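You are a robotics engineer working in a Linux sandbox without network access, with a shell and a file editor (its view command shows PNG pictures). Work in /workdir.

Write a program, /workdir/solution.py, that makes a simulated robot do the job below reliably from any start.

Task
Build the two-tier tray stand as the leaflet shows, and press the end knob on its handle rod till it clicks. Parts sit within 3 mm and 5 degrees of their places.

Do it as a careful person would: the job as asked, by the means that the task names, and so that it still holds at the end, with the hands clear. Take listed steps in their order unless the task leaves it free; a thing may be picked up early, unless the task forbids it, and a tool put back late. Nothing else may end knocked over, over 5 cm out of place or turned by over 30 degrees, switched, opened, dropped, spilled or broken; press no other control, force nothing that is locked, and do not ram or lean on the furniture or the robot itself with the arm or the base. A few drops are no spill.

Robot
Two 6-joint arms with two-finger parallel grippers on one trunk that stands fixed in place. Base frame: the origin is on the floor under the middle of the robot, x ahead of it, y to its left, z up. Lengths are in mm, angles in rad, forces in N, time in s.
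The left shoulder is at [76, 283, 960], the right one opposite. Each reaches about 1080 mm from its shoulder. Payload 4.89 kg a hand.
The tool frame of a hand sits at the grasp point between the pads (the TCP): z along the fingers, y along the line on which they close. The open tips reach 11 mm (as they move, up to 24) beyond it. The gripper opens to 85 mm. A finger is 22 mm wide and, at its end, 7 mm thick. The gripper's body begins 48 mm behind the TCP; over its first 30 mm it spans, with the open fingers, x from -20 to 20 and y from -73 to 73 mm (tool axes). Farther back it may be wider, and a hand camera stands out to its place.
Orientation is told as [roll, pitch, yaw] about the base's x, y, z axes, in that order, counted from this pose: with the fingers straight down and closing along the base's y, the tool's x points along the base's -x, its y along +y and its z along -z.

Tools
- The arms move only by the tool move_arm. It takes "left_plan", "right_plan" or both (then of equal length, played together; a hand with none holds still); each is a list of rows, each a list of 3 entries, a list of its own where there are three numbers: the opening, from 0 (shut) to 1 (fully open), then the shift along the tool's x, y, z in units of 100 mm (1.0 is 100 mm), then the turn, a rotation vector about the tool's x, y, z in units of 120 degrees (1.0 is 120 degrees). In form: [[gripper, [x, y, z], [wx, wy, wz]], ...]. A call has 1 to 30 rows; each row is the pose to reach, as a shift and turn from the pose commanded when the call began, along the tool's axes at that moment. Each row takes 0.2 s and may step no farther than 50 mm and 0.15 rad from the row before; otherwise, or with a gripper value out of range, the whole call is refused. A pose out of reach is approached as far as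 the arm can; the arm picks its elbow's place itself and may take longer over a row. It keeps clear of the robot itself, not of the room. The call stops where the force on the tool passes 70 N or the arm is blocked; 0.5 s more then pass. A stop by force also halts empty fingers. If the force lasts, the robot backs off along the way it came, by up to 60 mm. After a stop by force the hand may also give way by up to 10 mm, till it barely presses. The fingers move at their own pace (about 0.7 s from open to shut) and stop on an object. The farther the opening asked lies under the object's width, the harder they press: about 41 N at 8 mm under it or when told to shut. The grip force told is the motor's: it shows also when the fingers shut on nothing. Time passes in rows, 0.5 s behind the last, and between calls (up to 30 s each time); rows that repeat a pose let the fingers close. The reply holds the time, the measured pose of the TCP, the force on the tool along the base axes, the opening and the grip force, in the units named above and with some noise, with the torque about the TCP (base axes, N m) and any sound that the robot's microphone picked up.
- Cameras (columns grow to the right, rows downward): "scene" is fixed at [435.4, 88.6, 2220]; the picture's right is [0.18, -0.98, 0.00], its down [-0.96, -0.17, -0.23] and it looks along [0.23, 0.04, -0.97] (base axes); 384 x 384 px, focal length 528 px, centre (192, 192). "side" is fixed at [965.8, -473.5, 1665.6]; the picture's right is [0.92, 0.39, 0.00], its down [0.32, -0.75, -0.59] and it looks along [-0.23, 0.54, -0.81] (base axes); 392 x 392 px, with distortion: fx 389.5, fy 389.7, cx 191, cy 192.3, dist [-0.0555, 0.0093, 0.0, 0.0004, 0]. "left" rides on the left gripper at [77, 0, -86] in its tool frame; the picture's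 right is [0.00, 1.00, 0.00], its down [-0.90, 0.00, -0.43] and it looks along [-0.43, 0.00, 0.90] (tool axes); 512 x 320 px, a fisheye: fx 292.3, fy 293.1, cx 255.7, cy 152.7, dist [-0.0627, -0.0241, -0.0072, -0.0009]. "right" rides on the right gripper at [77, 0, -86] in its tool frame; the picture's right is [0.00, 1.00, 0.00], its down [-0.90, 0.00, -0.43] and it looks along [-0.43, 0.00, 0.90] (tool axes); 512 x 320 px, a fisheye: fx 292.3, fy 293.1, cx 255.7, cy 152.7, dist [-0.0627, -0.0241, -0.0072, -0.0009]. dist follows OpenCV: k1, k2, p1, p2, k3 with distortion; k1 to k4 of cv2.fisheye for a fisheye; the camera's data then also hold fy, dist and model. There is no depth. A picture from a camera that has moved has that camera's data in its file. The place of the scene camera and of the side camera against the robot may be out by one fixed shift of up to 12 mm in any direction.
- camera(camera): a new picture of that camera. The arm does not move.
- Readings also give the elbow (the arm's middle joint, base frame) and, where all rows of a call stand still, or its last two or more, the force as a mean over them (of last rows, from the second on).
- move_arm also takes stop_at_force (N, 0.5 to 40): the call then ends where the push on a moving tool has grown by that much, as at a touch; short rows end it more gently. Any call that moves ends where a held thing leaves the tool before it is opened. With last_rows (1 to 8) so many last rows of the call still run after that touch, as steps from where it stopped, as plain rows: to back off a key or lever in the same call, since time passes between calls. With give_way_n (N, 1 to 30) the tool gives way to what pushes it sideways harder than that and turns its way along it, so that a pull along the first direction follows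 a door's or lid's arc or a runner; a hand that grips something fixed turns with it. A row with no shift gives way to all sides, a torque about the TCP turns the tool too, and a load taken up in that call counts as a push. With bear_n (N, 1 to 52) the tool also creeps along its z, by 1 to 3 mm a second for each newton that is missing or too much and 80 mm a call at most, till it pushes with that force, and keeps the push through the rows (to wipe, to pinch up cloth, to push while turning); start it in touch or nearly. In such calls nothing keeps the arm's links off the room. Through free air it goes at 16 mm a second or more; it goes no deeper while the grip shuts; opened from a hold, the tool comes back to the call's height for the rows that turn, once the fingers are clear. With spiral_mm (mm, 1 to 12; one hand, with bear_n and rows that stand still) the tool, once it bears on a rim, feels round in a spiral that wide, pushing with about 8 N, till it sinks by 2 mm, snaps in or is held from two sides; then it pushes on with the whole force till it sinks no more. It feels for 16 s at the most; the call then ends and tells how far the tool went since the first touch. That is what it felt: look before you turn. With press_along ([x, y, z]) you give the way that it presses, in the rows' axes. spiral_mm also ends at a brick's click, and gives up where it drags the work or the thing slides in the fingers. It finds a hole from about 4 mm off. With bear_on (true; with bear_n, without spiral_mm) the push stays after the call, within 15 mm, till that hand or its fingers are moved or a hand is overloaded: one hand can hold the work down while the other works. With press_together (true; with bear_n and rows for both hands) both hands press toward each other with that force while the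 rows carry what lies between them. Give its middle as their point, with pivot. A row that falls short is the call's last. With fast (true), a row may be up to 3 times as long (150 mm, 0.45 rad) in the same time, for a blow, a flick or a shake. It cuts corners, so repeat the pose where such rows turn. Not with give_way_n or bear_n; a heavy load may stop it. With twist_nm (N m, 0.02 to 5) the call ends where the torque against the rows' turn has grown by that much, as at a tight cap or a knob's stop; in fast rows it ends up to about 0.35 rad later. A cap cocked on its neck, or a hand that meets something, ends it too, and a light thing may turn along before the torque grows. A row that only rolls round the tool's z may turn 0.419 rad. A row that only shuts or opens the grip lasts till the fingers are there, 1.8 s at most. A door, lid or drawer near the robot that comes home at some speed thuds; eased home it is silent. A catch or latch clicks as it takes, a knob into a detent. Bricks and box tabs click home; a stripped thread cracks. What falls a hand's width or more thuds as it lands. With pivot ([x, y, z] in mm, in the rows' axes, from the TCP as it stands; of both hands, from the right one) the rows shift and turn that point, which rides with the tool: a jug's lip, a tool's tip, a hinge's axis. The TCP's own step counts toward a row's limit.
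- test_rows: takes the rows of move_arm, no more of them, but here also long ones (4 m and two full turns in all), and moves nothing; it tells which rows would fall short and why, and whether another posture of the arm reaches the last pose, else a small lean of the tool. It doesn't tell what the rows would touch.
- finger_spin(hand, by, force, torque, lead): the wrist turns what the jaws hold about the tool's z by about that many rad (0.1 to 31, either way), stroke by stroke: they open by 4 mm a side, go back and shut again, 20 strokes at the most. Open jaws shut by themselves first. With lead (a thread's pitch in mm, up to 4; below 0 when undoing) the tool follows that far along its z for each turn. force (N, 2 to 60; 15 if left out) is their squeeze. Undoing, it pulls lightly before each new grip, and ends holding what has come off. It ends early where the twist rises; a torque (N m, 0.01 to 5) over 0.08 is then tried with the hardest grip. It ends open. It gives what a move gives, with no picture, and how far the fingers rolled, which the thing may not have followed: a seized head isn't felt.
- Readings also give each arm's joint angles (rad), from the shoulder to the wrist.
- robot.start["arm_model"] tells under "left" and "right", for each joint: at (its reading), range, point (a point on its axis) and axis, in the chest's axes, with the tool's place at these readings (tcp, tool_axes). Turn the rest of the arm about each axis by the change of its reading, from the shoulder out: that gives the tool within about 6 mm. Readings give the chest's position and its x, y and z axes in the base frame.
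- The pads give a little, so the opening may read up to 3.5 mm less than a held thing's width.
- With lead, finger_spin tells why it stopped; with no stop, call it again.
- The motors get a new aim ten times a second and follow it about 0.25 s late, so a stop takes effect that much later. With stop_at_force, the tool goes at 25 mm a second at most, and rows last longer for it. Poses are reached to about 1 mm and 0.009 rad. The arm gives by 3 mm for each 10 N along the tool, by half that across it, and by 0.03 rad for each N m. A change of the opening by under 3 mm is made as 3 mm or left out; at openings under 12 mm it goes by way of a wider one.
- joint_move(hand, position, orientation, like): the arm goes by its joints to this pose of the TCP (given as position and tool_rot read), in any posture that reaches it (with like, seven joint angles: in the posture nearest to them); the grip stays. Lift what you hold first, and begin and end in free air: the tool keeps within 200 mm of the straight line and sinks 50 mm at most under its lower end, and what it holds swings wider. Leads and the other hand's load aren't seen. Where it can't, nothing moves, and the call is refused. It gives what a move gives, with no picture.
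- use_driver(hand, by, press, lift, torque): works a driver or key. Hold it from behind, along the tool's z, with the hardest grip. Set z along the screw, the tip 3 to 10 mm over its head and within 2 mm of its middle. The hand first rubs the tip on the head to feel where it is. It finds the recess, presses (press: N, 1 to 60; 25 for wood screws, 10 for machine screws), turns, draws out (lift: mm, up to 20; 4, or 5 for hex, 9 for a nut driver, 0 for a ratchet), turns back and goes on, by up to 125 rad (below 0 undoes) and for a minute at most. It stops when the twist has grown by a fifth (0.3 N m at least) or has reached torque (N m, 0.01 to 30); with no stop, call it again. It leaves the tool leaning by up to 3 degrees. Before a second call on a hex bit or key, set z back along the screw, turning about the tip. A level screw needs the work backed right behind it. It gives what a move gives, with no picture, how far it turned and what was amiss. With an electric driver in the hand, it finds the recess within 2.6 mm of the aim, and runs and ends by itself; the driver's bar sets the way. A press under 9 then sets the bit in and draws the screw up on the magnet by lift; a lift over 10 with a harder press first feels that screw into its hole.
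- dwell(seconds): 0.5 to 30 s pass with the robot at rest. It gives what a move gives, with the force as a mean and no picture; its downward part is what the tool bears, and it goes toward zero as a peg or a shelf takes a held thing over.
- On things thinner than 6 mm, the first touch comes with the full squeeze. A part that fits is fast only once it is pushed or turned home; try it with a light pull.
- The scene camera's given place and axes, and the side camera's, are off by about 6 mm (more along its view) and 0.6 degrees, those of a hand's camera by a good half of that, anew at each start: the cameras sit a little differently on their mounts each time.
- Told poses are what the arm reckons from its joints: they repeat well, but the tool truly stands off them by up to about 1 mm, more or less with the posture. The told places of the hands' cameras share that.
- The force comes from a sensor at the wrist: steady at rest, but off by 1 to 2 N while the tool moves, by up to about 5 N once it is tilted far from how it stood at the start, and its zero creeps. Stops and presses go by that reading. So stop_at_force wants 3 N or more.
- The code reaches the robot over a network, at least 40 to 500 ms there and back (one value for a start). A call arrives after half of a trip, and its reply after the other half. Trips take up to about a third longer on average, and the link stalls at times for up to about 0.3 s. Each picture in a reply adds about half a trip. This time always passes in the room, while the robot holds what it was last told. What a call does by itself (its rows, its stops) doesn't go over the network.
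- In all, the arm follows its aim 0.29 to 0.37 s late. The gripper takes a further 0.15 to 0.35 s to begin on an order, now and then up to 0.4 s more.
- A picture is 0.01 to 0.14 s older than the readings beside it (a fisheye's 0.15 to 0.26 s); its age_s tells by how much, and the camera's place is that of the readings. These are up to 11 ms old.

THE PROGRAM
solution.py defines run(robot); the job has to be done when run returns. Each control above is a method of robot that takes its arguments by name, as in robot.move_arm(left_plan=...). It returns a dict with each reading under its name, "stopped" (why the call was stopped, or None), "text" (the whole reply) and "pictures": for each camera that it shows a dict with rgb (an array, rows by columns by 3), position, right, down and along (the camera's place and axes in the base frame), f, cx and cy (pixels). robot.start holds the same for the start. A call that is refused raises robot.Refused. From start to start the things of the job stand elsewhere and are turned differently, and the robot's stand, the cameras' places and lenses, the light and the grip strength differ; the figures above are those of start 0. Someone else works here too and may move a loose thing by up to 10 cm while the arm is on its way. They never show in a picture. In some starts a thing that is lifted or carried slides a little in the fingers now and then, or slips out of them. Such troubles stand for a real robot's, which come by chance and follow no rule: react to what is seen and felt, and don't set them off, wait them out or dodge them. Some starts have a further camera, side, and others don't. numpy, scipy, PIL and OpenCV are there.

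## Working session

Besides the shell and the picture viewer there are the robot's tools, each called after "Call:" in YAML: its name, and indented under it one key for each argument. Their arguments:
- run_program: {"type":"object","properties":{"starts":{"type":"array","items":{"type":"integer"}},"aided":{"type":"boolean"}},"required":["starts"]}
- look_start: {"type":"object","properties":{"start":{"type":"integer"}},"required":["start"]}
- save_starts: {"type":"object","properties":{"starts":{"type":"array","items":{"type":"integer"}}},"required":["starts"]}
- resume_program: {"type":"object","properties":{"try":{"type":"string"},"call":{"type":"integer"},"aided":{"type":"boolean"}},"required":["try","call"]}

Start 0 reads:
time_s: 0.0
left_position: [568.9, 344.5, 1077.6]
left_tool_rot: [0.0, 0.0, -0.002]
left_wrist_force: [0.0, 0.0, 0.0]
left_torque: [0.0, 0.0, 0.0]
left_opening: 85.0
left_grip_force: 0.0
left_joint angles: [-0.117, 0.023, 0.0, 1.714, 1.738, 1.571, -0.119]
left_elbow: [70.9, 413.9, 1385.0]
right_position: [572.5, -192.1, 1066.8]
right_tool_rot: [0.0, 0.0, 0.002]
right_wrist_force: [0.0, 0.0, 0.0]
right_torque: [0.0, 0.0, 0.0]
right_opening: 85.0
right_grip_force: 0.0
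right_joint angles: [0.178, 0.14, 0.0, 1.616, 1.756, 1.571, 0.176]
right_elbow: [117.1, -402.9, 1381.1]
chest position: [-0.1, 0.1, 960.0]
chest axes: [[1.0, 0.0, 0.0], [0.0, 1.0, 0.0], [0.0, 0.0, 1.0]]
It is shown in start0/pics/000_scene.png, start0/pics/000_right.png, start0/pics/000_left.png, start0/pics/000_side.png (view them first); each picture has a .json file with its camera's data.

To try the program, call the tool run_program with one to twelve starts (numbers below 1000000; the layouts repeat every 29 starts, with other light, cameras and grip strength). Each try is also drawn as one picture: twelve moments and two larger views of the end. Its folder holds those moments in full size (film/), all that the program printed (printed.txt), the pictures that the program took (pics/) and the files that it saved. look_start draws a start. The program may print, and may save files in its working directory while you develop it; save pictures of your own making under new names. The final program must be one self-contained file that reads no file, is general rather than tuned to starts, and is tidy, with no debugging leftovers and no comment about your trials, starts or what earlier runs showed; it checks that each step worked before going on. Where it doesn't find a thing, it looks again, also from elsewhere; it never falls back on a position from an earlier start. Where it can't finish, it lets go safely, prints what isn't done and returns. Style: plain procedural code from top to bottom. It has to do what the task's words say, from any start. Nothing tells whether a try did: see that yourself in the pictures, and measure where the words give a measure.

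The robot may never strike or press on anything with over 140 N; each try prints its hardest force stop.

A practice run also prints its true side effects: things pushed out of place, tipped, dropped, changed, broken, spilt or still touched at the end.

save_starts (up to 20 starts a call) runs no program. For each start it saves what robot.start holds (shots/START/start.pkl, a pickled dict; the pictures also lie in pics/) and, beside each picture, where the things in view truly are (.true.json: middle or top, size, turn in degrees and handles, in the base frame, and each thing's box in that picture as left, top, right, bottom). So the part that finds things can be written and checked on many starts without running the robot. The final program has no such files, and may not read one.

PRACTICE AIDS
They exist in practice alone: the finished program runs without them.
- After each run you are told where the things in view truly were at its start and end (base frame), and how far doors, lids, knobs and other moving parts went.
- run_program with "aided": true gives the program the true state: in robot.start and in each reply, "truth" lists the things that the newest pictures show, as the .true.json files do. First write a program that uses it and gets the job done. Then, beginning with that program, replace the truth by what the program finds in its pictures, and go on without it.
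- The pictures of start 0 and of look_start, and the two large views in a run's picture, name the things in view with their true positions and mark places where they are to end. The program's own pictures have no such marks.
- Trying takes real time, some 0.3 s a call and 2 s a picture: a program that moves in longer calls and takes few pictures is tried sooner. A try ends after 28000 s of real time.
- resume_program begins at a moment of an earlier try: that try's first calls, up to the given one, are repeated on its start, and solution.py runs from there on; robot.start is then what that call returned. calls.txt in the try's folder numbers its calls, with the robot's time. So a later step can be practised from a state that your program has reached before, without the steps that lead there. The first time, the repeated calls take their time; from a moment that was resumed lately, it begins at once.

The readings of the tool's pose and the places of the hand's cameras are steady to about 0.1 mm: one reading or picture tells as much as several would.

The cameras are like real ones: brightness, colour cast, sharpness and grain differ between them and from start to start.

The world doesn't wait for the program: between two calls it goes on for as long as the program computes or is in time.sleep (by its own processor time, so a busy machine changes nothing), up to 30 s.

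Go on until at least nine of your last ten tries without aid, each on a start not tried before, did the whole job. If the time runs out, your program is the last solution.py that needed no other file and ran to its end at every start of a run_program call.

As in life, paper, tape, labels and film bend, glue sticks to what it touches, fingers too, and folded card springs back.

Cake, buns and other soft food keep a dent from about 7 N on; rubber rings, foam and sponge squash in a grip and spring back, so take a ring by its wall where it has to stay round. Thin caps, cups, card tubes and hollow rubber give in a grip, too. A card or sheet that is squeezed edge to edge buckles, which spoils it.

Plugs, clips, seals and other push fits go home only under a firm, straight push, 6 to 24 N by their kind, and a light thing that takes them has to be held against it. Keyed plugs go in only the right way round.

```bash
cd /workdir; ls -laR . | head -60; for f in start0/pics/*.json; do echo $f; cat $f; echo; done; nproc; free -g; python3 -V; pip list 2>/dev/null
```

```text
.:
total 16
drwxr-xr-x  4 agent agent 4096 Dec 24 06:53 .
drwxr-xr-x 22 root  root  4096 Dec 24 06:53 ..
drwxr-xr-x  2 agent agent 4096 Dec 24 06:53 pics
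drwxr-xr-x  3 agent agent 4096 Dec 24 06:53 start0

./pics:
total 8
drwxr-xr-x 2 agent agent 4096 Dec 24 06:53 .
drwxr-xr-x 4 agent agent 4096 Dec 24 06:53 ..

./start0:
total 12
drwxr-xr-x 3 agent agent 4096 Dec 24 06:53 .
drwxr-xr-x 4 agent agent 4096 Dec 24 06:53 ..
drwxr-xr-x 2 agent agent 4096 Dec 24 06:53 pics

./start0/pics:
total 912
drwxr-xr-x 2 agent agent   4096 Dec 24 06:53 .
drwxr-xr-x 3 agent agent   4096 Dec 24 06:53 ..
-rw-r--r-- 1 agent agent    272 Jan  1  1970 000_left.json
-rw-r--r-- 1 agent agent 220278 Jan  1  1970 000_left.png
-rw-r--r-- 1 agent agent    272 Jan  1  1970 000_right.json
-rw-r--r-- 1 agent agent 220190 Jan  1  1970 000_right.png
-rw-r--r-- 1 agent agent    195 Jan  1  1970 000_scene.json
-rw-r--r-- 1 agent agent 216934 Jan  1  1970 000_scene.png
-rw-r--r-- 1 agent agent    269 Jan  1  1970 000_side.json
-rw-r--r-- 1 agent agent 247848 Jan  1  1970 000_side.png
start0/pics/000_left.json
{"position": [492.4, 344.2, 1162.9], "right": [0.0009, 1.0, 0.0004], "down": [0.9027, -0.0009, 0.4302], "along": [0.4302, 0.0001, -0.9027], "f": 292.3, "cx": 255.7, "cy": 152.7, "fy": 293.1, "dist": [-0.0627, -0.0241, -0.0072, -0.0009], "model": "fisheye", "age_s": 0.195}
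start0/pics/000_right.json
{"position": [494.9, -191.8, 1153.8], "right": [-0.0019, 1.0, 0.0008], "down": [0.9029, 0.0014, 0.4297], "along": [0.4297, 0.0015, -0.9029], "f": 292.3, "cx": 255.7, "cy": 152.7, "fy": 293.1, "dist": [-0.0627, -0.0241, -0.0072, -0.0009], "model": "fisheye", "age_s": 0.17}
start0/pics/000_scene.json
{"position": [435.4, 88.6, 2220.0], "right": [0.1795, -0.9838, 0.0], "down": [-0.9565, -0.1745, -0.2336], "along": [0.2298, 0.0419, -0.9723], "f": 527.5, "cx": 192.0, "cy": 192.0, "age_s": 0.033}
start0/pics/000_side.json
{"position": [965.8, -473.5, 1665.6], "right": [0.9211, 0.3893, 0.0], "down": [0.315, -0.7452, -0.5878], "along": [-0.2289, 0.5414, -0.809], "f": 389.5, "cx": 191.0, "cy": 192.3, "fy": 389.7, "dist": [-0.0555, 0.0093, 0.0, 0.0004, 0], "model": "radial", "age_s": 0.039}
2
               total        used        free      shared  buff/cache   available
Mem:               3           0           3           0           0           3
Swap:              0           0           0
Python 3.13.15
```

View /workdir/start0/pics/000_scene.png

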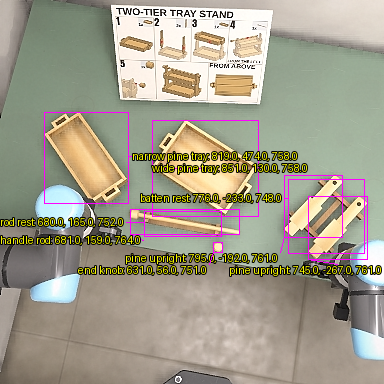

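View /workdir/start0/pics/000_side.png

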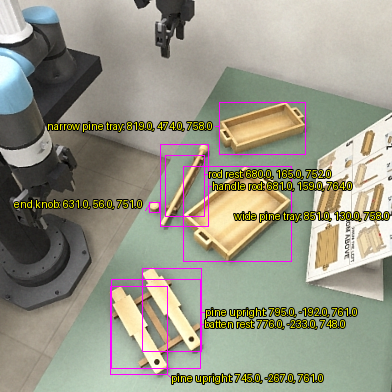

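View /workdir/start0/pics/000_left.png

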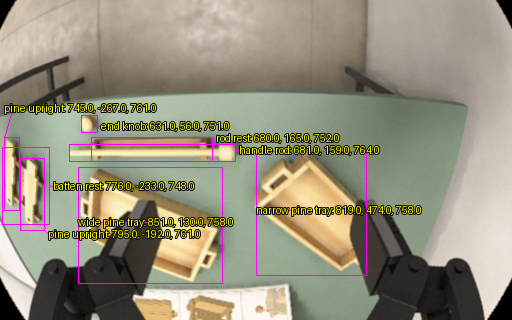

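View /workdir/start0/pics/000_right.png

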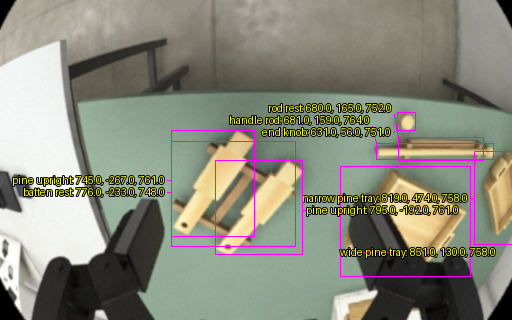

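Call:
save_starts:
  starts: [0,1,2,3,4,5,6,7,8,9,10,11,12,13,14,15,16,17,18,19]

```text
shots/0: start.pkl, pics/000_scene.true.json, pics/000_right.true.json, pics/000_left.true.json, pics/000_side.true.json
shots/1: start.pkl, pics/000_scene.true.json, pics/000_right.true.json, pics/000_left.true.json, pics/000_side.true.json
shots/2: start.pkl, pics/000_scene.true.json, pics/000_right.true.json, pics/000_left.true.json, pics/000_side.true.json
shots/3: start.pkl, pics/000_scene.true.json, pics/000_right.true.json, pics/000_left.true.json, pics/000_side.true.json
shots/4: start.pkl, pics/000_scene.true.json, pics/000_right.true.json, pics/000_left.true.json, pics/000_side.true.json
shots/5: start.pkl, pics/000_scene.true.json, pics/000_right.true.json, pics/000_left.true.json, pics/000_side.true.json
shots/6: start.pkl, pics/000_scene.true.json, pics/000_right.true.json, pics/000_left.true.json, pics/000_side.true.json
shots/7: start.pkl, pics/000_scene.true.json, pics/000_right.true.json, pics/000_left.true.json, pics/000_side.true.json
shots/8: start.pkl, pics/000_scene.true.json, pics/000_right.true.json, pics/000_left.true.json, pics/000_side.true.json
shots/9: start.pkl, pics/000_scene.true.json, pics/000_right.true.json, pics/000_left.true.json, pics/000_side.true.json
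shots/10: start.pkl, pics/000_scene.true.json, pics/000_right.true.json, pics/000_left.true.json, pics/000_side.true.json
shots/11: start.pkl, pics/000_scene.true.json, pics/000_right.true.json, pics/000_left.true.json, pics/000_side.true.json
shots/12: start.pkl, pics/000_scene.true.json, pics/000_right.true.json, pics/000_left.true.json, pics/000_side.true.json
shots/13: start.pkl, pics/000_scene.true.json, pics/000_right.true.json, pics/000_left.true.json, pics/000_side.true.json
shots/14: start.pkl, pics/000_scene.true.json, pics/000_right.true.json, pics/000_left.true.json, pics/000_side.true.json
shots/15: start.pkl, pics/000_scene.true.json, pics/000_right.true.json, pics/000_left.true.json, pics/000_side.true.json
shots/16: start.pkl, pics/000_scene.true.json, pics/000_right.true.json, pics/000_left.true.json, pics/000_side.true.json
shots/17: start.pkl, pics/000_scene.true.json, pics/000_right.true.json, pics/000_left.true.json, pics/000_side.true.json
shots/18: start.pkl, pics/000_scene.true.json, pics/000_right.true.json, pics/000_left.true.json, pics/000_side.true.json
shots/19: start.pkl, pics/000_scene.true.json, pics/000_right.true.json, pics/000_left.true.json, pics/000_side.true.json
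```

Call:
save_starts:
  starts: [20,21,22,23,24,25,26,27,28]

```text
shots/20: start.pkl, pics/000_scene.true.json, pics/000_right.true.json, pics/000_left.true.json, pics/000_side.true.json
shots/21: start.pkl, pics/000_scene.true.json, pics/000_right.true.json, pics/000_left.true.json, pics/000_side.true.json
shots/22: start.pkl, pics/000_scene.true.json, pics/000_right.true.json, pics/000_left.true.json, pics/000_side.true.json
shots/23: start.pkl, pics/000_scene.true.json, pics/000_right.true.json, pics/000_left.true.json, pics/000_side.true.json
shots/24: start.pkl, pics/000_scene.true.json, pics/000_right.true.json, pics/000_left.true.json, pics/000_side.true.json
shots/25: start.pkl, pics/000_scene.true.json, pics/000_right.true.json, pics/000_left.true.json, pics/000_side.true.json
shots/26: start.pkl, pics/000_scene.true.json, pics/000_right.true.json, pics/000_left.true.json, pics/000_side.true.json
shots/27: start.pkl, pics/000_scene.true.json, pics/000_right.true.json, pics/000_left.true.json, pics/000_side.true.json
shots/28: start.pkl, pics/000_scene.true.json, pics/000_right.true.json, pics/000_left.true.json, pics/000_side.true.json
```

```bash
cd /workdir; ls shots/0 shots/0/pics; cat shots/0/pics/000_scene.true.json; echo; python3 -c "
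import pickle
d=pickle.load(open('shots/0/start.pkl','rb'))
for k,v in d.items():
    if k=='pictures':
        for c,p in v.items(): print(c,{a:(b if a!='rgb' else b.shape) for a,b in p.items()})
    else: print(k,repr(v))
"; python3 -c "
import numpy, scipy, cv2, PIL; print(numpy.__version__, scipy.__version__, cv2.__version__, PIL.__version__)
import importlib
for m in ['matplotlib','mujoco','torch','sklearn','skimage','numba']:
    try: importlib.import_module(m); print(m,'ok')
    except Exception as e: print(m,'no')
"; which gcc cc g++
```

```text
shots/0:
pics
start.pkl

shots/0/pics:
000_left.json
000_left.png
000_left.true.json
000_right.json
000_right.png
000_right.true.json
000_scene.json
000_scene.png
000_scene.true.json
000_side.json
000_side.png
000_side.true.json
{"time_s": 0.0, "things": [{"name": "wide pine tray", "centre": [851.0, 130.0, 758.0], "size": [287.0, 170.0, 36.0], "yaw": 66.0, "tilt": 0, "foot_top_z": [740.0, 776.0], "box": [152, 120, 258, 216]}, {"name": "narrow pine tray", "centre": [819.0, 474.0, 758.0], "size": [287.0, 120.0, 36.0], "yaw": 46.0, "tilt": 0, "foot_top_z": [740.0, 776.0], "box": [44, 112, 128, 203]}, {"name": "pine upright", "centre": [795.0, -192.0, 761.0], "size": [10.0, 46.0, 221.0], "yaw": 146.0, "tilt": 90, "foot_top_z": [756.0, 766.0], "box": [284, 175, 342, 237]}, {"name": "pine upright", "centre": [745.0, -267.0, 761.0], "size": [10.0, 46.0, 221.0], "yaw": 146.0, "tilt": 90, "foot_top_z": [756.0, 766.0], "box": [308, 196, 367, 259]}, {"name": "handle rod", "centre": [681.0, 159.0, 764.0], "size": [26.0, 26.0, 309.0], "yaw": -180.0, "tilt": 90, "foot_top_z": [750.0, 778.0], "box": [130, 209, 239, 234]}, {"name": "end knob", "centre": [631.0, 56.0, 751.0], "size": [26.0, 26.0, 23.0], "yaw": 78.0, "tilt": 0, "foot_top_z":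 [740.0, 763.0], "box": [213, 242, 222, 252]}, {"name": "batten rest", "centre": [776.0, -233.0, 748.0], "size": [160.0, 142.0, 16.0], "yaw": -124.0, "tilt": 0, "foot_top_z": [740.0, 756.0], "box": [288, 179, 364, 253]}, {"name": "rod rest", "centre": [680.0, 165.0, 752.0], "size": [220.0, 30.0, 24.0], "yaw": -90.0, "tilt": 0, "foot_top_z": [740.0, 764.0], "box": [144, 211, 221, 236]}]}
stopped None
text 'time_s: 0.0\nleft_position: [568.9, 344.5, 1077.6]\nleft_tool_rot: [0.0, 0.0, -0.002]\nleft_wrist_force: [0.0, 0.0, 0.0]\nleft_torque: [0.0, 0.0, 0.0]\nleft_opening: 85.0\nleft_grip_force: 0.0\nleft_joint angles: [-0.117, 0.023, 0.0, 1.714, 1.738, 1.571, -0.119]\nleft_elbow: [70.9, 413.9, 1385.0]\nright_position: [572.5, -192.1, 1066.8]\nright_tool_rot: [0.0, 0.0, 0.002]\nright_wrist_force: [0.0, 0.0, 0.0]\nright_torque: [0.0, 0.0, 0.0]\nright_opening: 85.0\nright_grip_force: 0.0\nright_joint angles: [0.178, 0.14, 0.0, 1.616, 1.756, 1.571, 0.176]\nright_elbow: [117.1, -402.9, 1381.1]\nchest position: [-0.1, 0.1, 960.0]\nchest axes: [[1.0, 0.0, 0.0], [0.0, 1.0, 0.0], [0.0, 0.0, 1.0]]'
time_s 0.0
left_position [568.9, 344.5, 1077.6]
left_tool_rot [0.0, 0.0, -0.002]
left_wrist_force [0.0, 0.0, 0.0]
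left_torque [0.0, 0.0, 0.0]
left_opening 85.0
left_grip_force 0.0
left_joint angles [-0.117, 0.023, 0.0, 1.714, 1.738, 1.571, -0.119]
left_elbow [70.9, 413.9, 1385.0]
right_position [572.5, -192.1, 1066.8]
right_tool_rot [0.0, 0.0, 0.002]
right_wrist_force [0.0, 0.0, 0.0]
right_torque [0.0, 0.0, 0.0]
right_opening 85.0
right_grip_force 0.0
right_joint angles [0.178, 0.14, 0.0, 1.616, 1.756, 1.571, 0.176]
right_elbow [117.1, -402.9, 1381.1]
chest position [-0.1, 0.1, 960.0]
chest axes [[1.0, 0.0, 0.0], [0.0, 1.0, 0.0], [0.0, 0.0, 1.0]]
scene {'position': array([ 435.4,   88.6, 2220. ]), 'right': array([ 0.1795, -0.9838,  0.    ]), 'down': array([-0.9565, -0.1745, -0.2336]), 'along': array([ 0.2298,  0.0419, -0.9723]), 'f': 527.5, 'cx': 192.0, 'cy': 192.0, 'age_s': 0.033, 'rgb': (384, 384, 3)}
right {'position': array([ 494.9, -191.8, 1153.8]), 'right': array([-1.9e-03,  1.0e+00,  8.0e-04]), 'down': array([0.9029, 0.0014, 0.4297]), 'along': array([ 0.4297,  0.0015, -0.9029]), 'f': 292.3, 'cx': 255.7, 'cy': 152.7, 'fy': 293.1, 'dist': array([-0.0627, -0.0241, -0.0072, -0.0009]), 'model': 'fisheye', 'age_s': 0.17, 'rgb': (320, 512, 3)}
left {'position': array([ 492.4,  344.2, 1162.9]), 'right': array([9.e-04, 1.e+00, 4.e-04]), 'down': array([ 9.027e-01, -9.000e-04,  4.302e-01]), 'along': array([ 4.302e-01,  1.000e-04, -9.027e-01]), 'f': 292.3, 'cx': 255.7, 'cy': 152.7, 'fy': 293.1, 'dist': array([-0.0627, -0.0241, -0.0072, -0.0009]), 'model': 'fisheye', 'age_s': 0.195, 'rgb': (320, 512, 3)}
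side {'position': array([ 965.8, -473.5, 1665.6]), 'right': array([0.9211, 0.3893, 0.    ]), 'down': array([ 0.315 , -0.7452, -0.5878]), 'along': array([-0.2289,  0.5414, -0.809 ]), 'f': 389.5, 'cx': 191.0, 'cy': 192.3, 'fy': 389.7, 'dist': array([-0.0555,  0.0093,  0.    ,  0.0004,  0.    ]), 'model': 'radial', 'age_s': 0.039, 'rgb': (392, 392, 3)}
arm_model {'left': {'at': [-0.11659, 0.02339, 0.0, 1.71461, 1.7387, 1.5708, -0.11798], 'range': [[-2.96706, 2.96706], [-1.65806, 1.95477], [0.0, 0.0], [0.03491, 2.86234], [-1.15192, 4.76475], [-2.96706, 2.96706], [-3.05433, 3.05433]], 'point': [[60.0, 420.0, 0.0], [76.0, 282.9, 0.0], [76.0, 282.9, 0.0], [70.7, 414.2, 424.9], [454.6, 459.1, 359.6], [469.4, 333.0, 359.6], [568.8, 344.6, 259.7]], 'axis': [[0.0, 0.0, -1.0], [-0.1163, 0.9932, 0.0], [0.0, 0.0, 0.0], [-0.1163, 0.9932, 0.0], [0.1163, -0.9932, 0.0], [0.9932, 0.1163, 0.0006], [-0.0006, 0.0, 1.0]], 'slides': [False, False, False, False, False, False, False], 'tcp': [568.9, 344.6, 117.6], 'tool_axes': [[-1.0, 0.0015, -0.0006], [0.0015, 1.0, 0.0], [0.0006, 0.0, -1.0]]}, 'right': {'at': [0.17715, 0.13963, 0.0, 1.616, 1.7558, 1.57062, 0.17593], 'range': [[-2.96706, 2.96706], [-1.65806, 1.95477], [0.0, 0.0], [0.03491, 2.86234], [-1.15192, 4.76475], [-2.96706, 2.96706], [-3.05433, 3.05433]], 'point': [[60.0, -420.0, 0.0], [35.7, -284.2, 0.0], [35.7, -284.2, 0.0], [117.0, -402.7, 420.9], [496.3, -334.8, 348.8], [473.9, -209.8, 348.8], [572.4, -192.1, 248.8]], 'axis': [[0.0, 0.0, 1.0], [-0.1762, 0.9843, 0.0], [0.0, 0.0, 0.0], [-0.1762, 0.9843, 0.0], [0.1762, -0.9843, 0.0], [-0.9843, -0.1762, -0.0001], [0.0001, 0.0002, -1.0]], 'slides': [False, False, False, False, False, False, False], 'tcp': [572.4, -192.1, 106.8], 'tool_axes': [[-1.0, -0.0013, -0.0001], [-0.0013, 1.0, 0.0002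], [0.0001, 0.0002, -1.0]]}}
2.3.5 1.16.1 4.12.0 12.3.0
matplotlib no
mujoco ok
torch no
sklearn no
skimage no
numba nowhich: no gcc in (/usr/local/sbin:/usr/local/bin:/usr/sbin:/usr/bin:/sbin:/bin)
which: no cc in (/usr/local/sbin:/usr/local/bin:/usr/sbin:/usr/bin:/sbin:/bin)
which: no g++ in (/usr/local/sbin:/usr/local/bin:/usr/sbin:/usr/bin:/sbin:/bin)
```

```bash
cd /workdir; mkdir -p v; python3 -c "
import pickle, cv2, numpy as np
ims=[]
for s in range(29):
    d=pickle.load(open(f'shots/{s}/start.pkl','rb'))
    im=d['pictures']['scene']['rgb'][:,:,::-1].copy()
    cv2.putText(im,str(s),(5,20),0,0.7,(0,0,255),2)
    ims.append(im)
    print(s,list(d['pictures']),d['pictures']['scene']['position'],d['left_position'],d['right_position'],d['chest position'])
ims.append(ims[0]*0)
for k in range(3):
    sub=ims[k*12:(k+1)*12]
    while len(sub)%4: sub.append(ims[0]*0)
    cv2.imwrite(f'v/scenes{k}.png',np.vstack([np.hstack(sub[i:i+4]) for i in range(0,len(sub),4)]))
"
```

```text
0 ['scene', 'right', 'left', 'side'] [ 435.4   88.6 2220. ] [568.9, 344.5, 1077.6] [572.5, -192.1, 1066.8] [-0.1, 0.1, 960.0]
1 ['scene', 'right', 'left', 'side'] [ 477.3   52.6 1846.9] [591.6, 149.4, 1016.9] [637.6, -306.0, 1052.9] [-0.1, -0.2, 960.0]
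2 ['scene', 'right', 'left', 'side'] [ 574.3  211.6 1864.9] [647.2, 309.9, 1013.9] [707.4, -265.0, 1013.6] [0.1, -0.1, 959.9]
3 ['scene', 'right', 'left', 'side'] [ 544.7  507.9 1870.8] [550.9, 323.8, 1038.9] [513.7, -224.2, 1052.6] [-0.3, -0.1, 959.8]
4 ['scene', 'right', 'left', 'side'] [ 520.5  386.6 1844.5] [564.0, 411.0, 1061.4] [553.0, -93.3, 994.9] [-0.0, -0.0, 960.0]
5 ['scene', 'right', 'left', 'side'] [ 392.1  -26.2 1825.9] [627.9, 349.3, 1083.5] [599.0, -204.9, 1070.8] [-0.1, -0.0, 960.1]
6 ['scene', 'right', 'left', 'side'] [ 546.9  142.3 1856.8] [579.4, 245.0, 1037.9] [714.9, -372.1, 1014.1] [-0.0, -0.1, 960.1]
7 ['scene', 'right', 'left', 'side'] [ 491.    89.7 1882.6] [639.2, 384.3, 992.7] [644.0, -200.5, 994.6] [0.0, -0.1, 960.0]
8 ['scene', 'right', 'left', 'side'] [ 569.5  220.4 1891.3] [626.7, 349.1, 983.3] [525.3, -196.0, 1058.7] [0.2, -0.1, 960.1]
9 ['scene', 'right', 'left', 'side'] [ 487.8  177.4 1873. ] [561.7, 227.5, 988.3] [620.4, -242.1, 1013.8] [0.1, -0.1, 960.1]
10 ['scene', 'right', 'left', 'side'] [ 531.3   91.7 1858.1] [550.1, 242.9, 1088.6] [535.1, -167.2, 1041.8] [0.0, -0.1, 960.0]
11 ['scene', 'right', 'left', 'side'] [ 351.    44.7 1868.5] [499.4, 255.3, 1070.8] [560.8, -253.0, 1039.0] [-0.1, -0.0, 960.1]
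12 ['scene', 'right', 'left', 'side'] [ 626.8  350.1 1840.5] [598.4, 294.5, 1028.2] [568.1, -198.8, 1061.7] [0.1, -0.3, 960.0]
13 ['scene', 'right', 'left', 'side'] [ 601.3  137.1 1861.4] [626.8, 405.3, 1087.1] [541.2, -146.5, 1038.6] [0.1, -0.0, 960.1]
14 ['scene', 'right', 'left', 'side'] [ 536.    56.8 1910.3] [672.3, 285.5, 1066.5] [501.3, -250.3, 1089.2] [0.1, -0.0, 960.2]
15 ['scene', 'right', 'left', 'side'] [ 549.2  337.2 1779.2] [603.0, 418.1, 1039.3] [584.9, -99.9, 1072.3] [0.0, -0.1, 960.0]
16 ['scene', 'right', 'left', 'side'] [ 535.5  407.2 1746.6] [509.4, 234.7, 1087.2] [599.0, -173.0, 1064.2] [-0.0, 0.1, 960.1]
17 ['scene', 'right', 'left', 'side'] [ 557.1  363.6 1842. ] [615.4, 280.9, 1072.2] [543.9, -136.7, 1068.4] [0.2, -0.0, 960.0]
18 ['scene', 'right', 'left', 'side'] [ 429.7  116.9 1894.7] [540.3, 149.7, 1079.8] [636.1, -321.9, 1083.6] [0.0, 0.0, 959.8]
19 ['scene', 'right', 'left', 'side'] [ 562.8  285.2 1822.9] [563.2, 288.0, 1080.4] [612.8, -136.0, 1039.5] [-0.1, 0.0, 959.8]
20 ['scene', 'right', 'left', 'side'] [ 352.5  159.8 1819. ] [622.5, 201.5, 1078.7] [621.2, -219.1, 1088.7] [-0.1, -0.0, 959.9]
21 ['scene', 'right', 'left', 'side'] [ 571.3  110.6 1835.8] [531.1, 180.0, 1075.7] [711.7, -268.7, 1001.1] [-0.0, 0.1, 960.0]
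22 ['scene', 'right', 'left', 'side'] [ 557.1 -236.4 1764.3] [568.7, 292.3, 1014.8] [613.2, -146.1, 986.8] [0.0, -0.1, 960.2]
23 ['scene', 'right', 'left', 'side'] [ 559.4   86.2 2001.9] [627.5, 254.6, 1008.1] [413.4, -595.7, 984.6] [0.1, 0.1, 960.1]
24 ['scene', 'right', 'left', 'side'] [ 526.4  101.3 1865.7] [688.3, 352.2, 1064.0] [642.9, -265.3, 1031.5] [0.0, 0.1, 959.9]
25 ['scene', 'right', 'left', 'side'] [ 357.6  -48.9 1945.5] [691.6, 393.6, 1024.5] [401.0, -593.3, 985.0] [-0.1, 0.1, 960.0]
26 ['scene', 'right', 'left', 'side'] [ 556.2  398.5 1811.3] [517.9, 213.9, 1068.0] [610.1, -258.7, 1073.9] [0.2, -0.1, 960.1]
27 ['scene', 'right', 'left', 'side'] [ 540.5  110.4 1821.1] [492.3, 267.0, 1077.5] [662.9, -311.7, 997.4] [0.0, -0.0, 960.2]
28 ['scene', 'right', 'left', 'side'] [ 487.2   56.3 1844.1] [703.0, 235.4, 992.4] [668.4, -331.7, 990.6] [0.0, -0.0, 960.0]
```

View /workdir/v/scenes0.png

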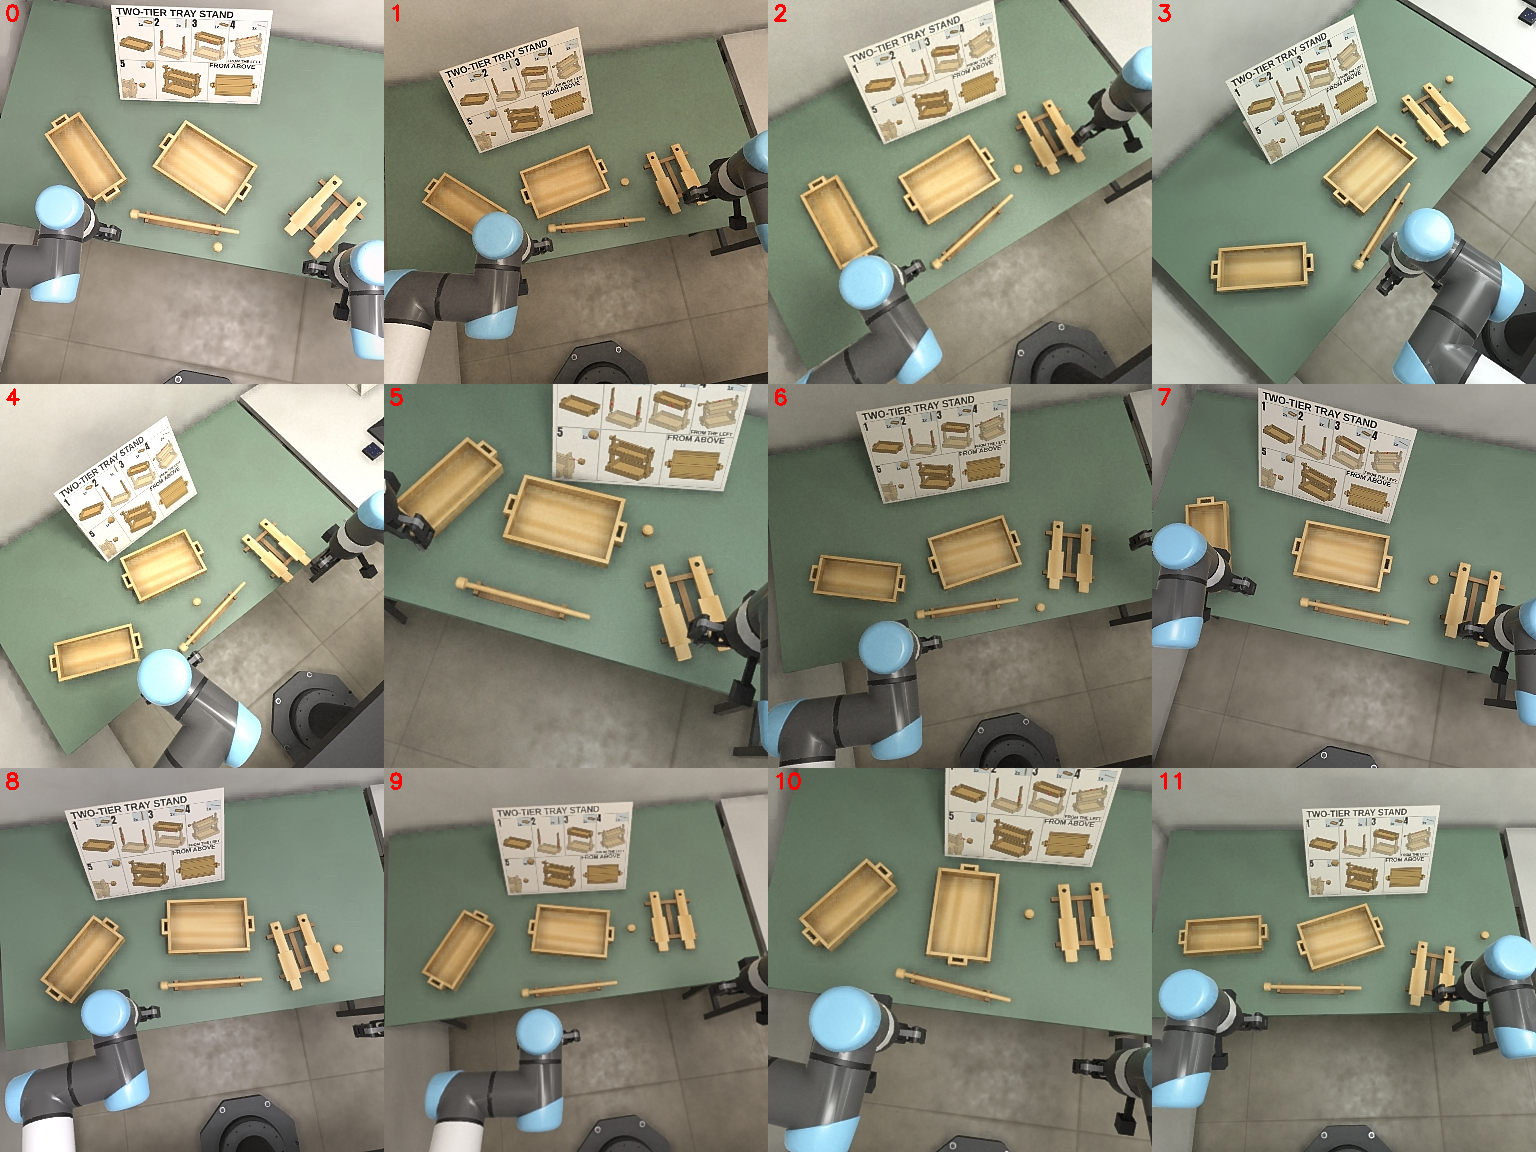

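View /workdir/v/scenes1.png

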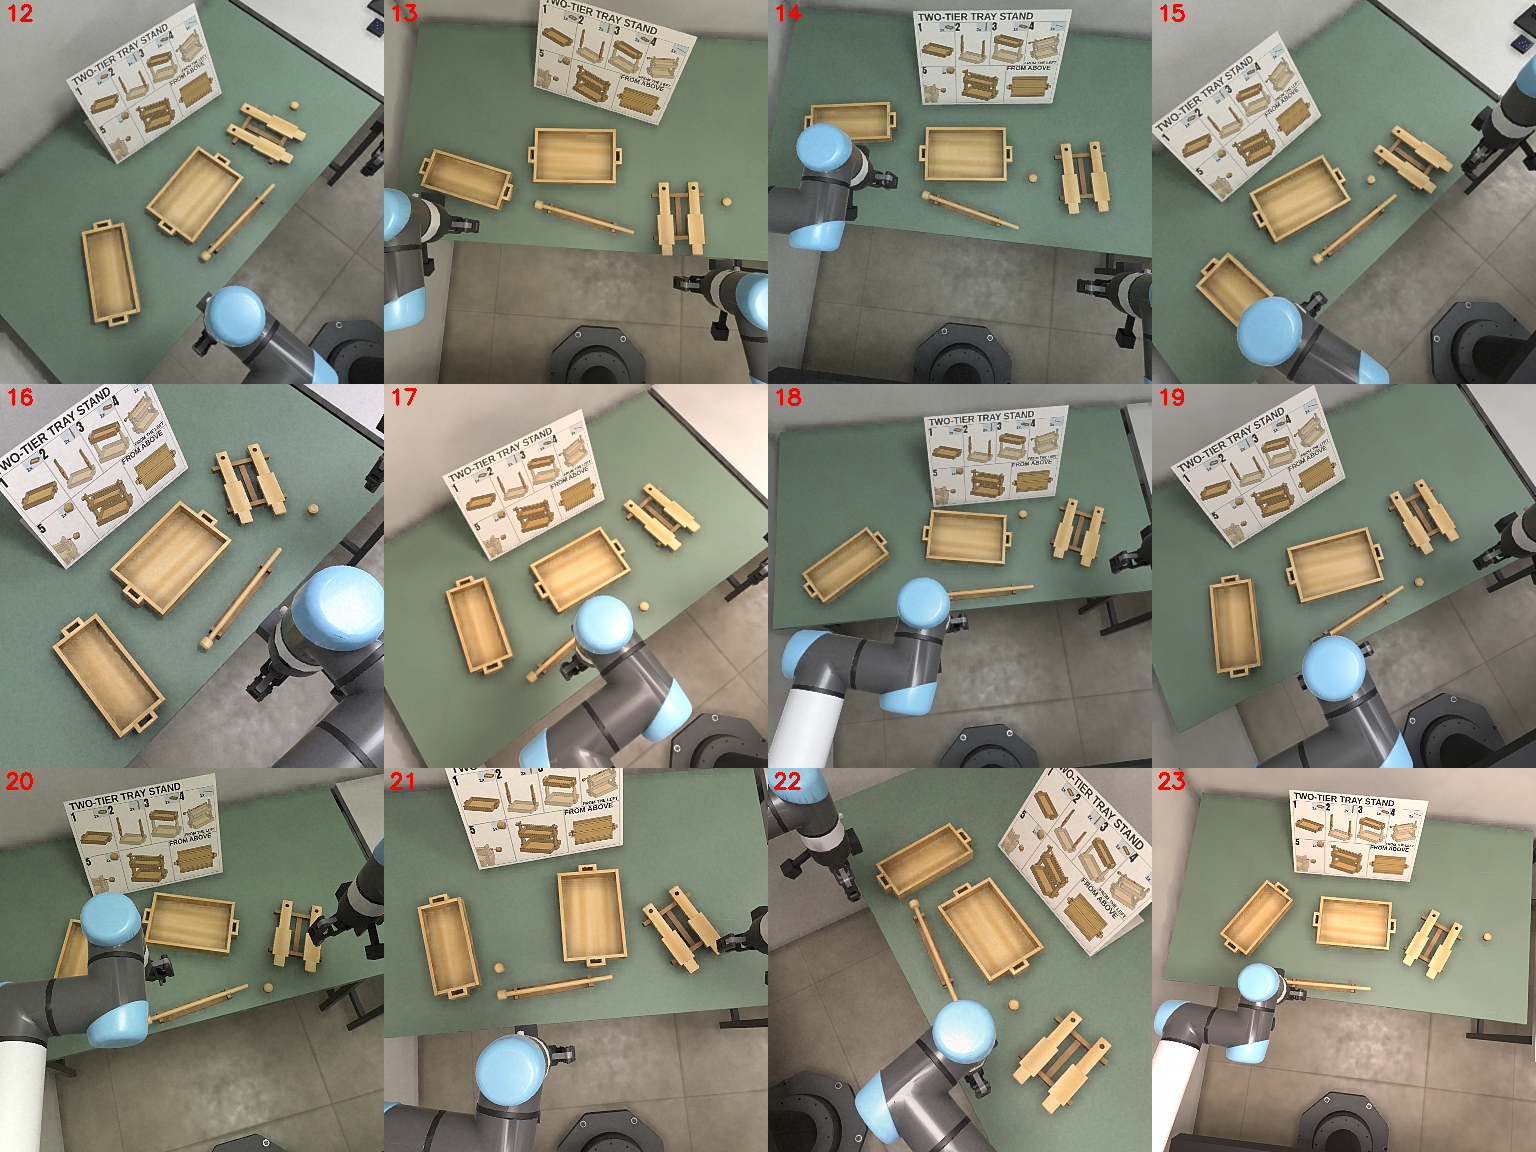

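```bash
cd /workdir; python3 -c "
import json,glob
for s in range(29):
    th={}
    for c in ['scene','side','left','right']:
        for t in json.load(open(f'shots/{s}/pics/000_{c}.true.json'))['things']:
            th[(t['name'],tuple(t['centre']))]=t
    print(s,' | '.join('%s %d,%d,%d y%d %s'%(t['name'].split()[0][:3]+t['name'].split()[-1][:2],*t['centre'],t['yaw'],'x'.join('%d'%v for v in t['size'])) for t in th.values()))
"
```

```text
0 widtr 851,130,758 y66 287x170x36 | nartr 819,474,758 y46 287x120x36 | pinup 795,-192,761 y146 10x46x221 | pinup 745,-267,761 y146 10x46x221 | hanro 681,159,764 y-180 26x26x309 | endkn 631,56,751 y78 26x26x23 | batre 776,-233,748 y-124 160x142x16 | rodre 680,165,752 y-90 220x30x24
1 widtr 831,17,758 y-78 287x170x36 | nartr 802,345,758 y48 287x120x36 | pinup 773,-302,761 y-171 10x46x221 | pinup 787,-391,761 y-171 10x46x221 | hanro 675,-61,764 y176 26x26x309 | endkn 798,-180,751 y-80 26x26x23 | batre 786,-345,748 y-81 160x142x16 | rodre 675,-54,752 y-94 220x30x24
2 widtr 852,57,758 y-89 287x170x36 | nartr 908,395,758 y1 287x120x36 | pinup 813,-236,761 y174 10x46x221 | pinup 805,-325,761 y174 10x46x221 | hanro 684,75,764 y-169 26x26x309 | endkn 775,-138,751 y-28 26x26x23 | batre 815,-281,748 y-96 160x142x16 | rodre 682,81,752 y-79 220x30x24
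3 widtr 818,78,758 y-92 287x170x36 | nartr 853,515,758 y45 287x120x36 | pinup 797,-175,761 y164 10x46x221 | pinup 772,-262,761 y164 10x46x221 | hanro 673,191,764 y-171 26x26x309 | endkn 832,-369,751 y-97 26x26x23 | rodre 671,197,752 y-81 220x30x24 | batre 791,-220,748 y-106 160x142x16
4 widtr 895,229,758 y-101 287x170x36 | nartr 789,570,758 y-113 287x120x36 | pinup 695,-70,761 y-176 10x46x221 | pinup 702,-160,761 y-176 10x46x221 | hanro 652,203,764 y-171 26x26x309 | endkn 723,217,751 y-19 26x26x23 | batre 705,-114,748 y-86 160x142x16 | rodre 651,209,752 y-81 220x30x24
5 widtr 880,144,758 y-90 287x170x36 | nartr 887,438,758 y-25 287x120x36 | pinup 731,-140,761 y-151 10x46x221 | pinup 775,-219,761 y-151 10x46x221 | hanro 666,180,764 y-180 26x26x309 | endkn 912,-49,751 y131 26x26x23 | batre 759,-177,748 y-61 160x142x16 | rodre 666,186,752 y-90 220x30x24
6 widtr 842,31,758 y97 287x170x36 | nartr 829,396,758 y-108 287x120x36 | pinup 786,-218,761 y162 10x46x221 | pinup 758,-304,761 y162 10x46x221 | hanro 678,86,764 y177 26x26x309 | endkn 635,-131,751 y10 26x26x23 | batre 778,-263,748 y-108 160x142x16 | rodre 677,92,752 y-93 220x30x24
7 widtr 836,162,758 y-90 287x170x36 | nartr 792,554,758 y18 287x120x36 | pinup 780,-184,761 y176 10x46x221 | pinup 775,-274,761 y176 10x46x221 | hanro 683,94,764 y-179 26x26x309 | endkn 825,-109,751 y7 26x26x23 | batre 784,-230,748 y-94 160x142x16 | rodre 683,101,752 y-89 220x30x24
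8 widtr 884,109,758 y-96 287x170x36 | nartr 834,501,758 y135 287x120x36 | pinup 758,-115,761 y-172 10x46x221 | pinup 771,-204,761 y-172 10x46x221 | hanro 707,126,764 y176 26x26x309 | endkn 757,-284,751 y132 26x26x23 | rodre 707,132,752 y-94 220x30x24 | batre 771,-158,748 y-82 160x142x16
9 widtr 929,128,758 y-103 287x170x36 | nartr 916,505,758 y144 287x120x36 | pinup 929,-175,761 y177 10x46x221 | pinup 925,-265,761 y177 10x46x221 | hanro 736,158,764 y179 26x26x309 | endkn 917,-79,751 y163 26x26x23 | rodre 736,165,752 y-91 220x30x24 | batre 933,-220,748 y-93 160x142x16
10 widtr 905,148,758 y-180 287x170x36 | nartr 897,466,758 y-37 287x120x36 | pinup 918,-133,761 y-170 10x46x221 | pinup 934,-222,761 y-170 10x46x221 | hanro 705,152,764 y173 26x26x309 | endkn 932,-29,751 y133 26x26x23 | rodre 705,158,752 y-97 220x30x24
11 widtr 851,21,758 y-72 287x170x36 | nartr 862,407,758 y94 287x120x36 | pinup 721,-231,761 y168 10x46x221 | pinup 702,-319,761 y168 10x46x221 | hanro 677,112,764 y178 26x26x309 | endkn 853,-469,751 y-26 26x26x23 | batre 718,-277,748 y-102 160x142x16 | rodre 676,119,752 y-92 220x30x24
12 widtr 882,52,758 y-85 287x170x36 | nartr 903,377,758 y-34 287x120x36 | pinup 846,-204,761 y-169 10x46x221 | pinup 862,-292,761 y-169 10x46x221 | hanro 732,29,764 y178 26x26x309 | endkn 849,-391,751 y26 26x26x23 | rodre 732,35,752 y-92 220x30x24 | batre 860,-247,748 y-79 160x142x16
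13 widtr 877,158,758 y93 287x170x36 | nartr 782,484,758 y-104 287x120x36 | pinup 703,-126,761 y-175 10x46x221 | pinup 710,-216,761 y-175 10x46x221 | hanro 687,117,764 y167 26x26x309 | endkn 767,-313,751 y-12 26x26x23 | batre 713,-171,748 y-85 160x142x16 | rodre 688,124,752 y-103 220x30x24
14 widtr 848,80,758 y-84 287x170x36 | nartr 912,452,758 y99 287x120x36 | pinup 808,-246,761 y-169 10x46x221 | pinup 825,-334,761 y-169 10x46x221 | hanro 673,48,764 y166 26x26x309 | endkn 797,-135,751 y-8 26x26x23 | rodre 674,54,752 y-104 220x30x24
15 widtr 881,205,758 y-103 287x170x36 | nartr 766,507,758 y-174 287x120x36 | pinup 732,-89,761 y-173 10x46x221 | pinup 742,-179,761 y-173 10x46x221 | hanro 701,147,764 y176 26x26x309 | endkn 779,9,751 y-29 26x26x23 | batre 743,-133,748 y-83 160x142x16 | rodre 701,153,752 y-94 220x30x24
16 widtr 860,137,758 y-87 287x170x36 | nartr 760,431,758 y-5 287x120x36 | pinup 887,-114,761 y151 10x46x221 | pinup 843,-193,761 y151 10x46x221 | hanro 668,91,764 y-174 26x26x309 | endkn 699,-210,751 y-56 26x26x23 | rodre 667,97,752 y-84 220x30x24 | batre 871,-157,748 y-119 160x142x16
17 widtr 874,120,758 y-95 287x170x36 | nartr 910,454,758 y166 287x120x36 | pinup 863,-150,761 y-173 10x46x221 | pinup 874,-239,761 y-173 10x46x221 | hanro 711,272,764 y-174 26x26x309 | endkn 672,37,751 y88 26x26x23 | rodre 710,279,752 y-84 220x30x24
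18 widtr 877,30,758 y-100 287x170x36 | nartr 824,421,758 y124 287x120x36 | pinup 880,-300,761 y155 10x46x221 | pinup 842,-381,761 y155 10x46x221 | hanro 692,-5,764 y180 26x26x309 | endkn 945,-167,751 y162 26x26x23 | rodre 692,2,752 y-90 220x30x24 | batre 867,-343,748 y-115 160x142x16
19 widtr 825,166,758 y79 287x170x36 | nartr 793,500,758 y163 287x120x36 | pinup 842,-102,761 y-179 10x46x221 | pinup 843,-192,761 y-179 10x46x221 | hanro 660,171,764 y-174 26x26x309 | endkn 667,-34,751 y24 26x26x23 | rodre 658,178,752 y-84 220x30x24 | batre 849,-147,748 y-89 160x142x16
20 widtr 886,25,758 y-113 287x170x36 | nartr 847,364,758 y157 287x120x36 | pinup 788,-236,761 y153 10x46x221 | pinup 747,-317,761 y153 10x46x221 | hanro 641,72,764 y-175 26x26x309 | endkn 635,-137,751 y102 26x26x23 | rodre 639,78,752 y-85 220x30x24 | batre 773,-279,748 y-117 160x142x16
21 widtr 879,32,758 y180 287x170x36 | nartr 826,426,758 y-170 287x120x36 | pinup 798,-176,761 y-151 10x46x221 | pinup 843,-255,761 y-151 10x46x221 | hanro 692,146,764 y-175 26x26x309 | endkn 755,294,751 y-91 26x26x23 | batre 826,-212,748 y-61 160x142x16 | rodre 691,152,752 y-85 220x30x24
22 widtr 850,148,758 y95 287x170x36 | nartr 794,420,758 y6 287x120x36 | pinup 821,-188,761 y-163 10x46x221 | pinup 847,-275,761 y-163 10x46x221 | hanro 692,164,764 y175 26x26x309 | endkn 803,-60,751 y-172 26x26x23 | rodre 692,170,752 y-95 220x30x24 | batre 840,-230,748 y-73 160x142x16
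23 widtr 918,77,758 y-88 287x170x36 | nartr 897,416,758 y149 287x120x36 | pinup 898,-161,761 y156 10x46x221 | pinup 862,-243,761 y156 10x46x221 | hanro 691,150,764 y-178 26x26x309 | endkn 931,-392,751 y-116 26x26x23 | rodre 690,156,752 y-88 220x30x24
24 widtr 824,83,758 y-95 287x170x36 | nartr 841,452,758 y83 287x120x36 | pinup 852,-208,761 y-175 10x46x221 | pinup 859,-298,761 y-175 10x46x221 | hanro 668,101,764 y-173 26x26x309 | endkn 951,-106,751 y125 26x26x23 | batre 862,-253,748 y-85 160x142x16 | rodre 666,108,752 y-83 220x30x24
25 widtr 854,79,758 y64 287x170x36 | nartr 816,455,758 y8 287x120x36 | pinup 841,-183,761 y-167 10x46x221 | pinup 862,-270,761 y-167 10x46x221 | hanro 644,204,764 y174 26x26x309 | endkn 670,-33,751 y-106 26x26x23 | rodre 644,210,752 y-97 220x30x24
26 widtr 876,87,758 y101 287x170x36 | nartr 839,461,758 y-19 287x120x36 | pinup 813,-207,761 y164 10x46x221 | pinup 787,-294,761 y164 10x46x221 | hanro 731,109,764 y-180 26x26x309 | endkn 683,84,751 y42 26x26x23 | batre 806,-252,748 y-106 160x142x16 | rodre 730,115,752 y-90 220x30x24
27 widtr 897,70,758 y-89 287x170x36 | nartr 889,429,758 y-80 287x120x36 | pinup 815,-168,761 y177 10x46x221 | pinup 810,-258,761 y177 10x46x221 | hanro 772,201,764 y-179 26x26x309 | endkn 725,-41,751 y75 26x26x23 | batre 819,-213,748 y-93 160x142x16 | rodre 771,208,752 y-89 220x30x24
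28 widtr 817,19,758 y-94 287x170x36 | nartr 943,334,758 y91 287x120x36 | pinup 706,-225,761 y176 10x46x221 | pinup 700,-315,761 y176 10x46x221 | hanro 672,149,764 y-172 26x26x309 | endkn 681,-109,751 y134 26x26x23 | batre 710,-271,748 y-94 160x142x16 | rodre 670,155,752 y-82 220x30x24
```

```bash
cd /workdir; cat > lib0.py <<'EOF'
import numpy as np, cv2, pickle, time
from scipy.spatial.transform import Rotation as Rot
R0 = np.diag([-1.0, 1.0, -1.0])
def rot_of(rpy): return Rot.from_euler('xyz', rpy).as_matrix() @ R0
def rpy_of(R): return Rot.from_matrix(R @ R0.T).as_euler('xyz')
S = {}
def pose(h): return np.array(S['r'][h+'_position'], float), rot_of(S['r'][h+'_tool_rot'])
def goto(robot, h, p, R, grip=1.0, **kw):
    for it in range(3):
        p0, Ra = pose(h)
        d = Ra.T @ (np.array(p, float) - p0)
        w = Rot.from_matrix(Ra.T @ R).as_rotvec()
        n = int(max(1, np.ceil(np.linalg.norm(d)/45), np.ceil(np.linalg.norm(w)/0.14)))
        rows = [[grip, list(d*k/n/100), list(w*k/n/(2*np.pi/3))] for k in range(1, min(n,30)+1)]
        S['r'] = robot.move_arm(**{h+'_plan': rows}, **kw)
        if n <= 30: break
    return S['r']
EOF
python3 - <<'EOF'
import pickle, numpy as np
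d=pickle.load(open('/workdir/shots/0/start.pkl','rb'))
def ray(p,u,v):
    x=(u-p['cx'])/p['f']; y=(v-p['cy'])/p['f']
    r=p['right']*x+p['down']*y+p['along']; return p['position'],r/np.linalg.norm(r)
def tri(a,b):
    A=np.zeros((3,3));B=np.zeros(3)
    for o,r in (a,b):
        M=np.eye(3)-np.outer(r,r);A+=M;B+=M@o
    return np.linalg.solve(A,B)
s=d['pictures']['scene'];t=d['pictures']['side']
for uv in [(120,100),(260,104)]:
    o,r=ray(s,*uv);print(o+r*(740-o[2])/r[2])
for uv in [(111,5),(272,10)]:
    o,r=ray(s,*uv);print([ (o+r*(z-o[2])/r[2]).round() for z in (900,950,1000)])
EOF
cat lib0.py > solution.py; cat >> solution.py <<'EOF'
def run(robot):
    S['r'] = robot.start
    pics = []
    def snap(h):
        r = robot.camera(camera=h); pics.append((r['pictures'][h], r[h+'_position'], r[h+'_tool_rot']))
        print(r['text'])
    h='left'
    for p, rpy in [([950,200,1000],[0,-0.5,0]),([1010,280,930],[0,-0.55,0]),([1010,160,930],[0,-0.55,0]),([1020,60,930],[0,-0.55,0]),([1000,280,830],[0,-0.6,0]),([1000,130,850],[0,-0.6,0]),
                   ([850,130,950],[0,0,0]),([850,130,900],[0,0,-0.42]),([820,474,900],[0,0,-0.77]),([690,290,830],[0,0,0]),([690,20,830],[0,0,0])]:
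        r = goto(robot,h,p,rot_of(rpy)); print(r['text'], list(r['pictures']))
        snap(h)
    goto(robot,h,[600,400,1050],rot_of([0,0,0]))
    h='right'
    for p, rpy in [([790,-240,900],[0,0,-0.6]),([850,-250,820],[0,0,-0.6]),([750,-190,820],[0,0,-0.6]),([650,56,820],[0,0,0]),([690,0,810],[0,0,1.57])]:
        r = goto(robot,h,p,rot_of(rpy)); print(r['text'], list(r['pictures']))
        snap(h)
    pickle.dump(pics, open('pics.pkl','wb'))
EOF
```

```text
[1026.60090363  416.8579291   740.        ]
[1.08952092e+03 9.98198876e-02 7.40000000e+02]
[array([1239.,  467.,  900.]), array([1208.,  452.,  950.]), array([1178.,  438., 1000.])]
[array([1304.,   19.,  900.]), array([1271.,   22.,  950.]), array([1239.,   24., 1000.])]
```

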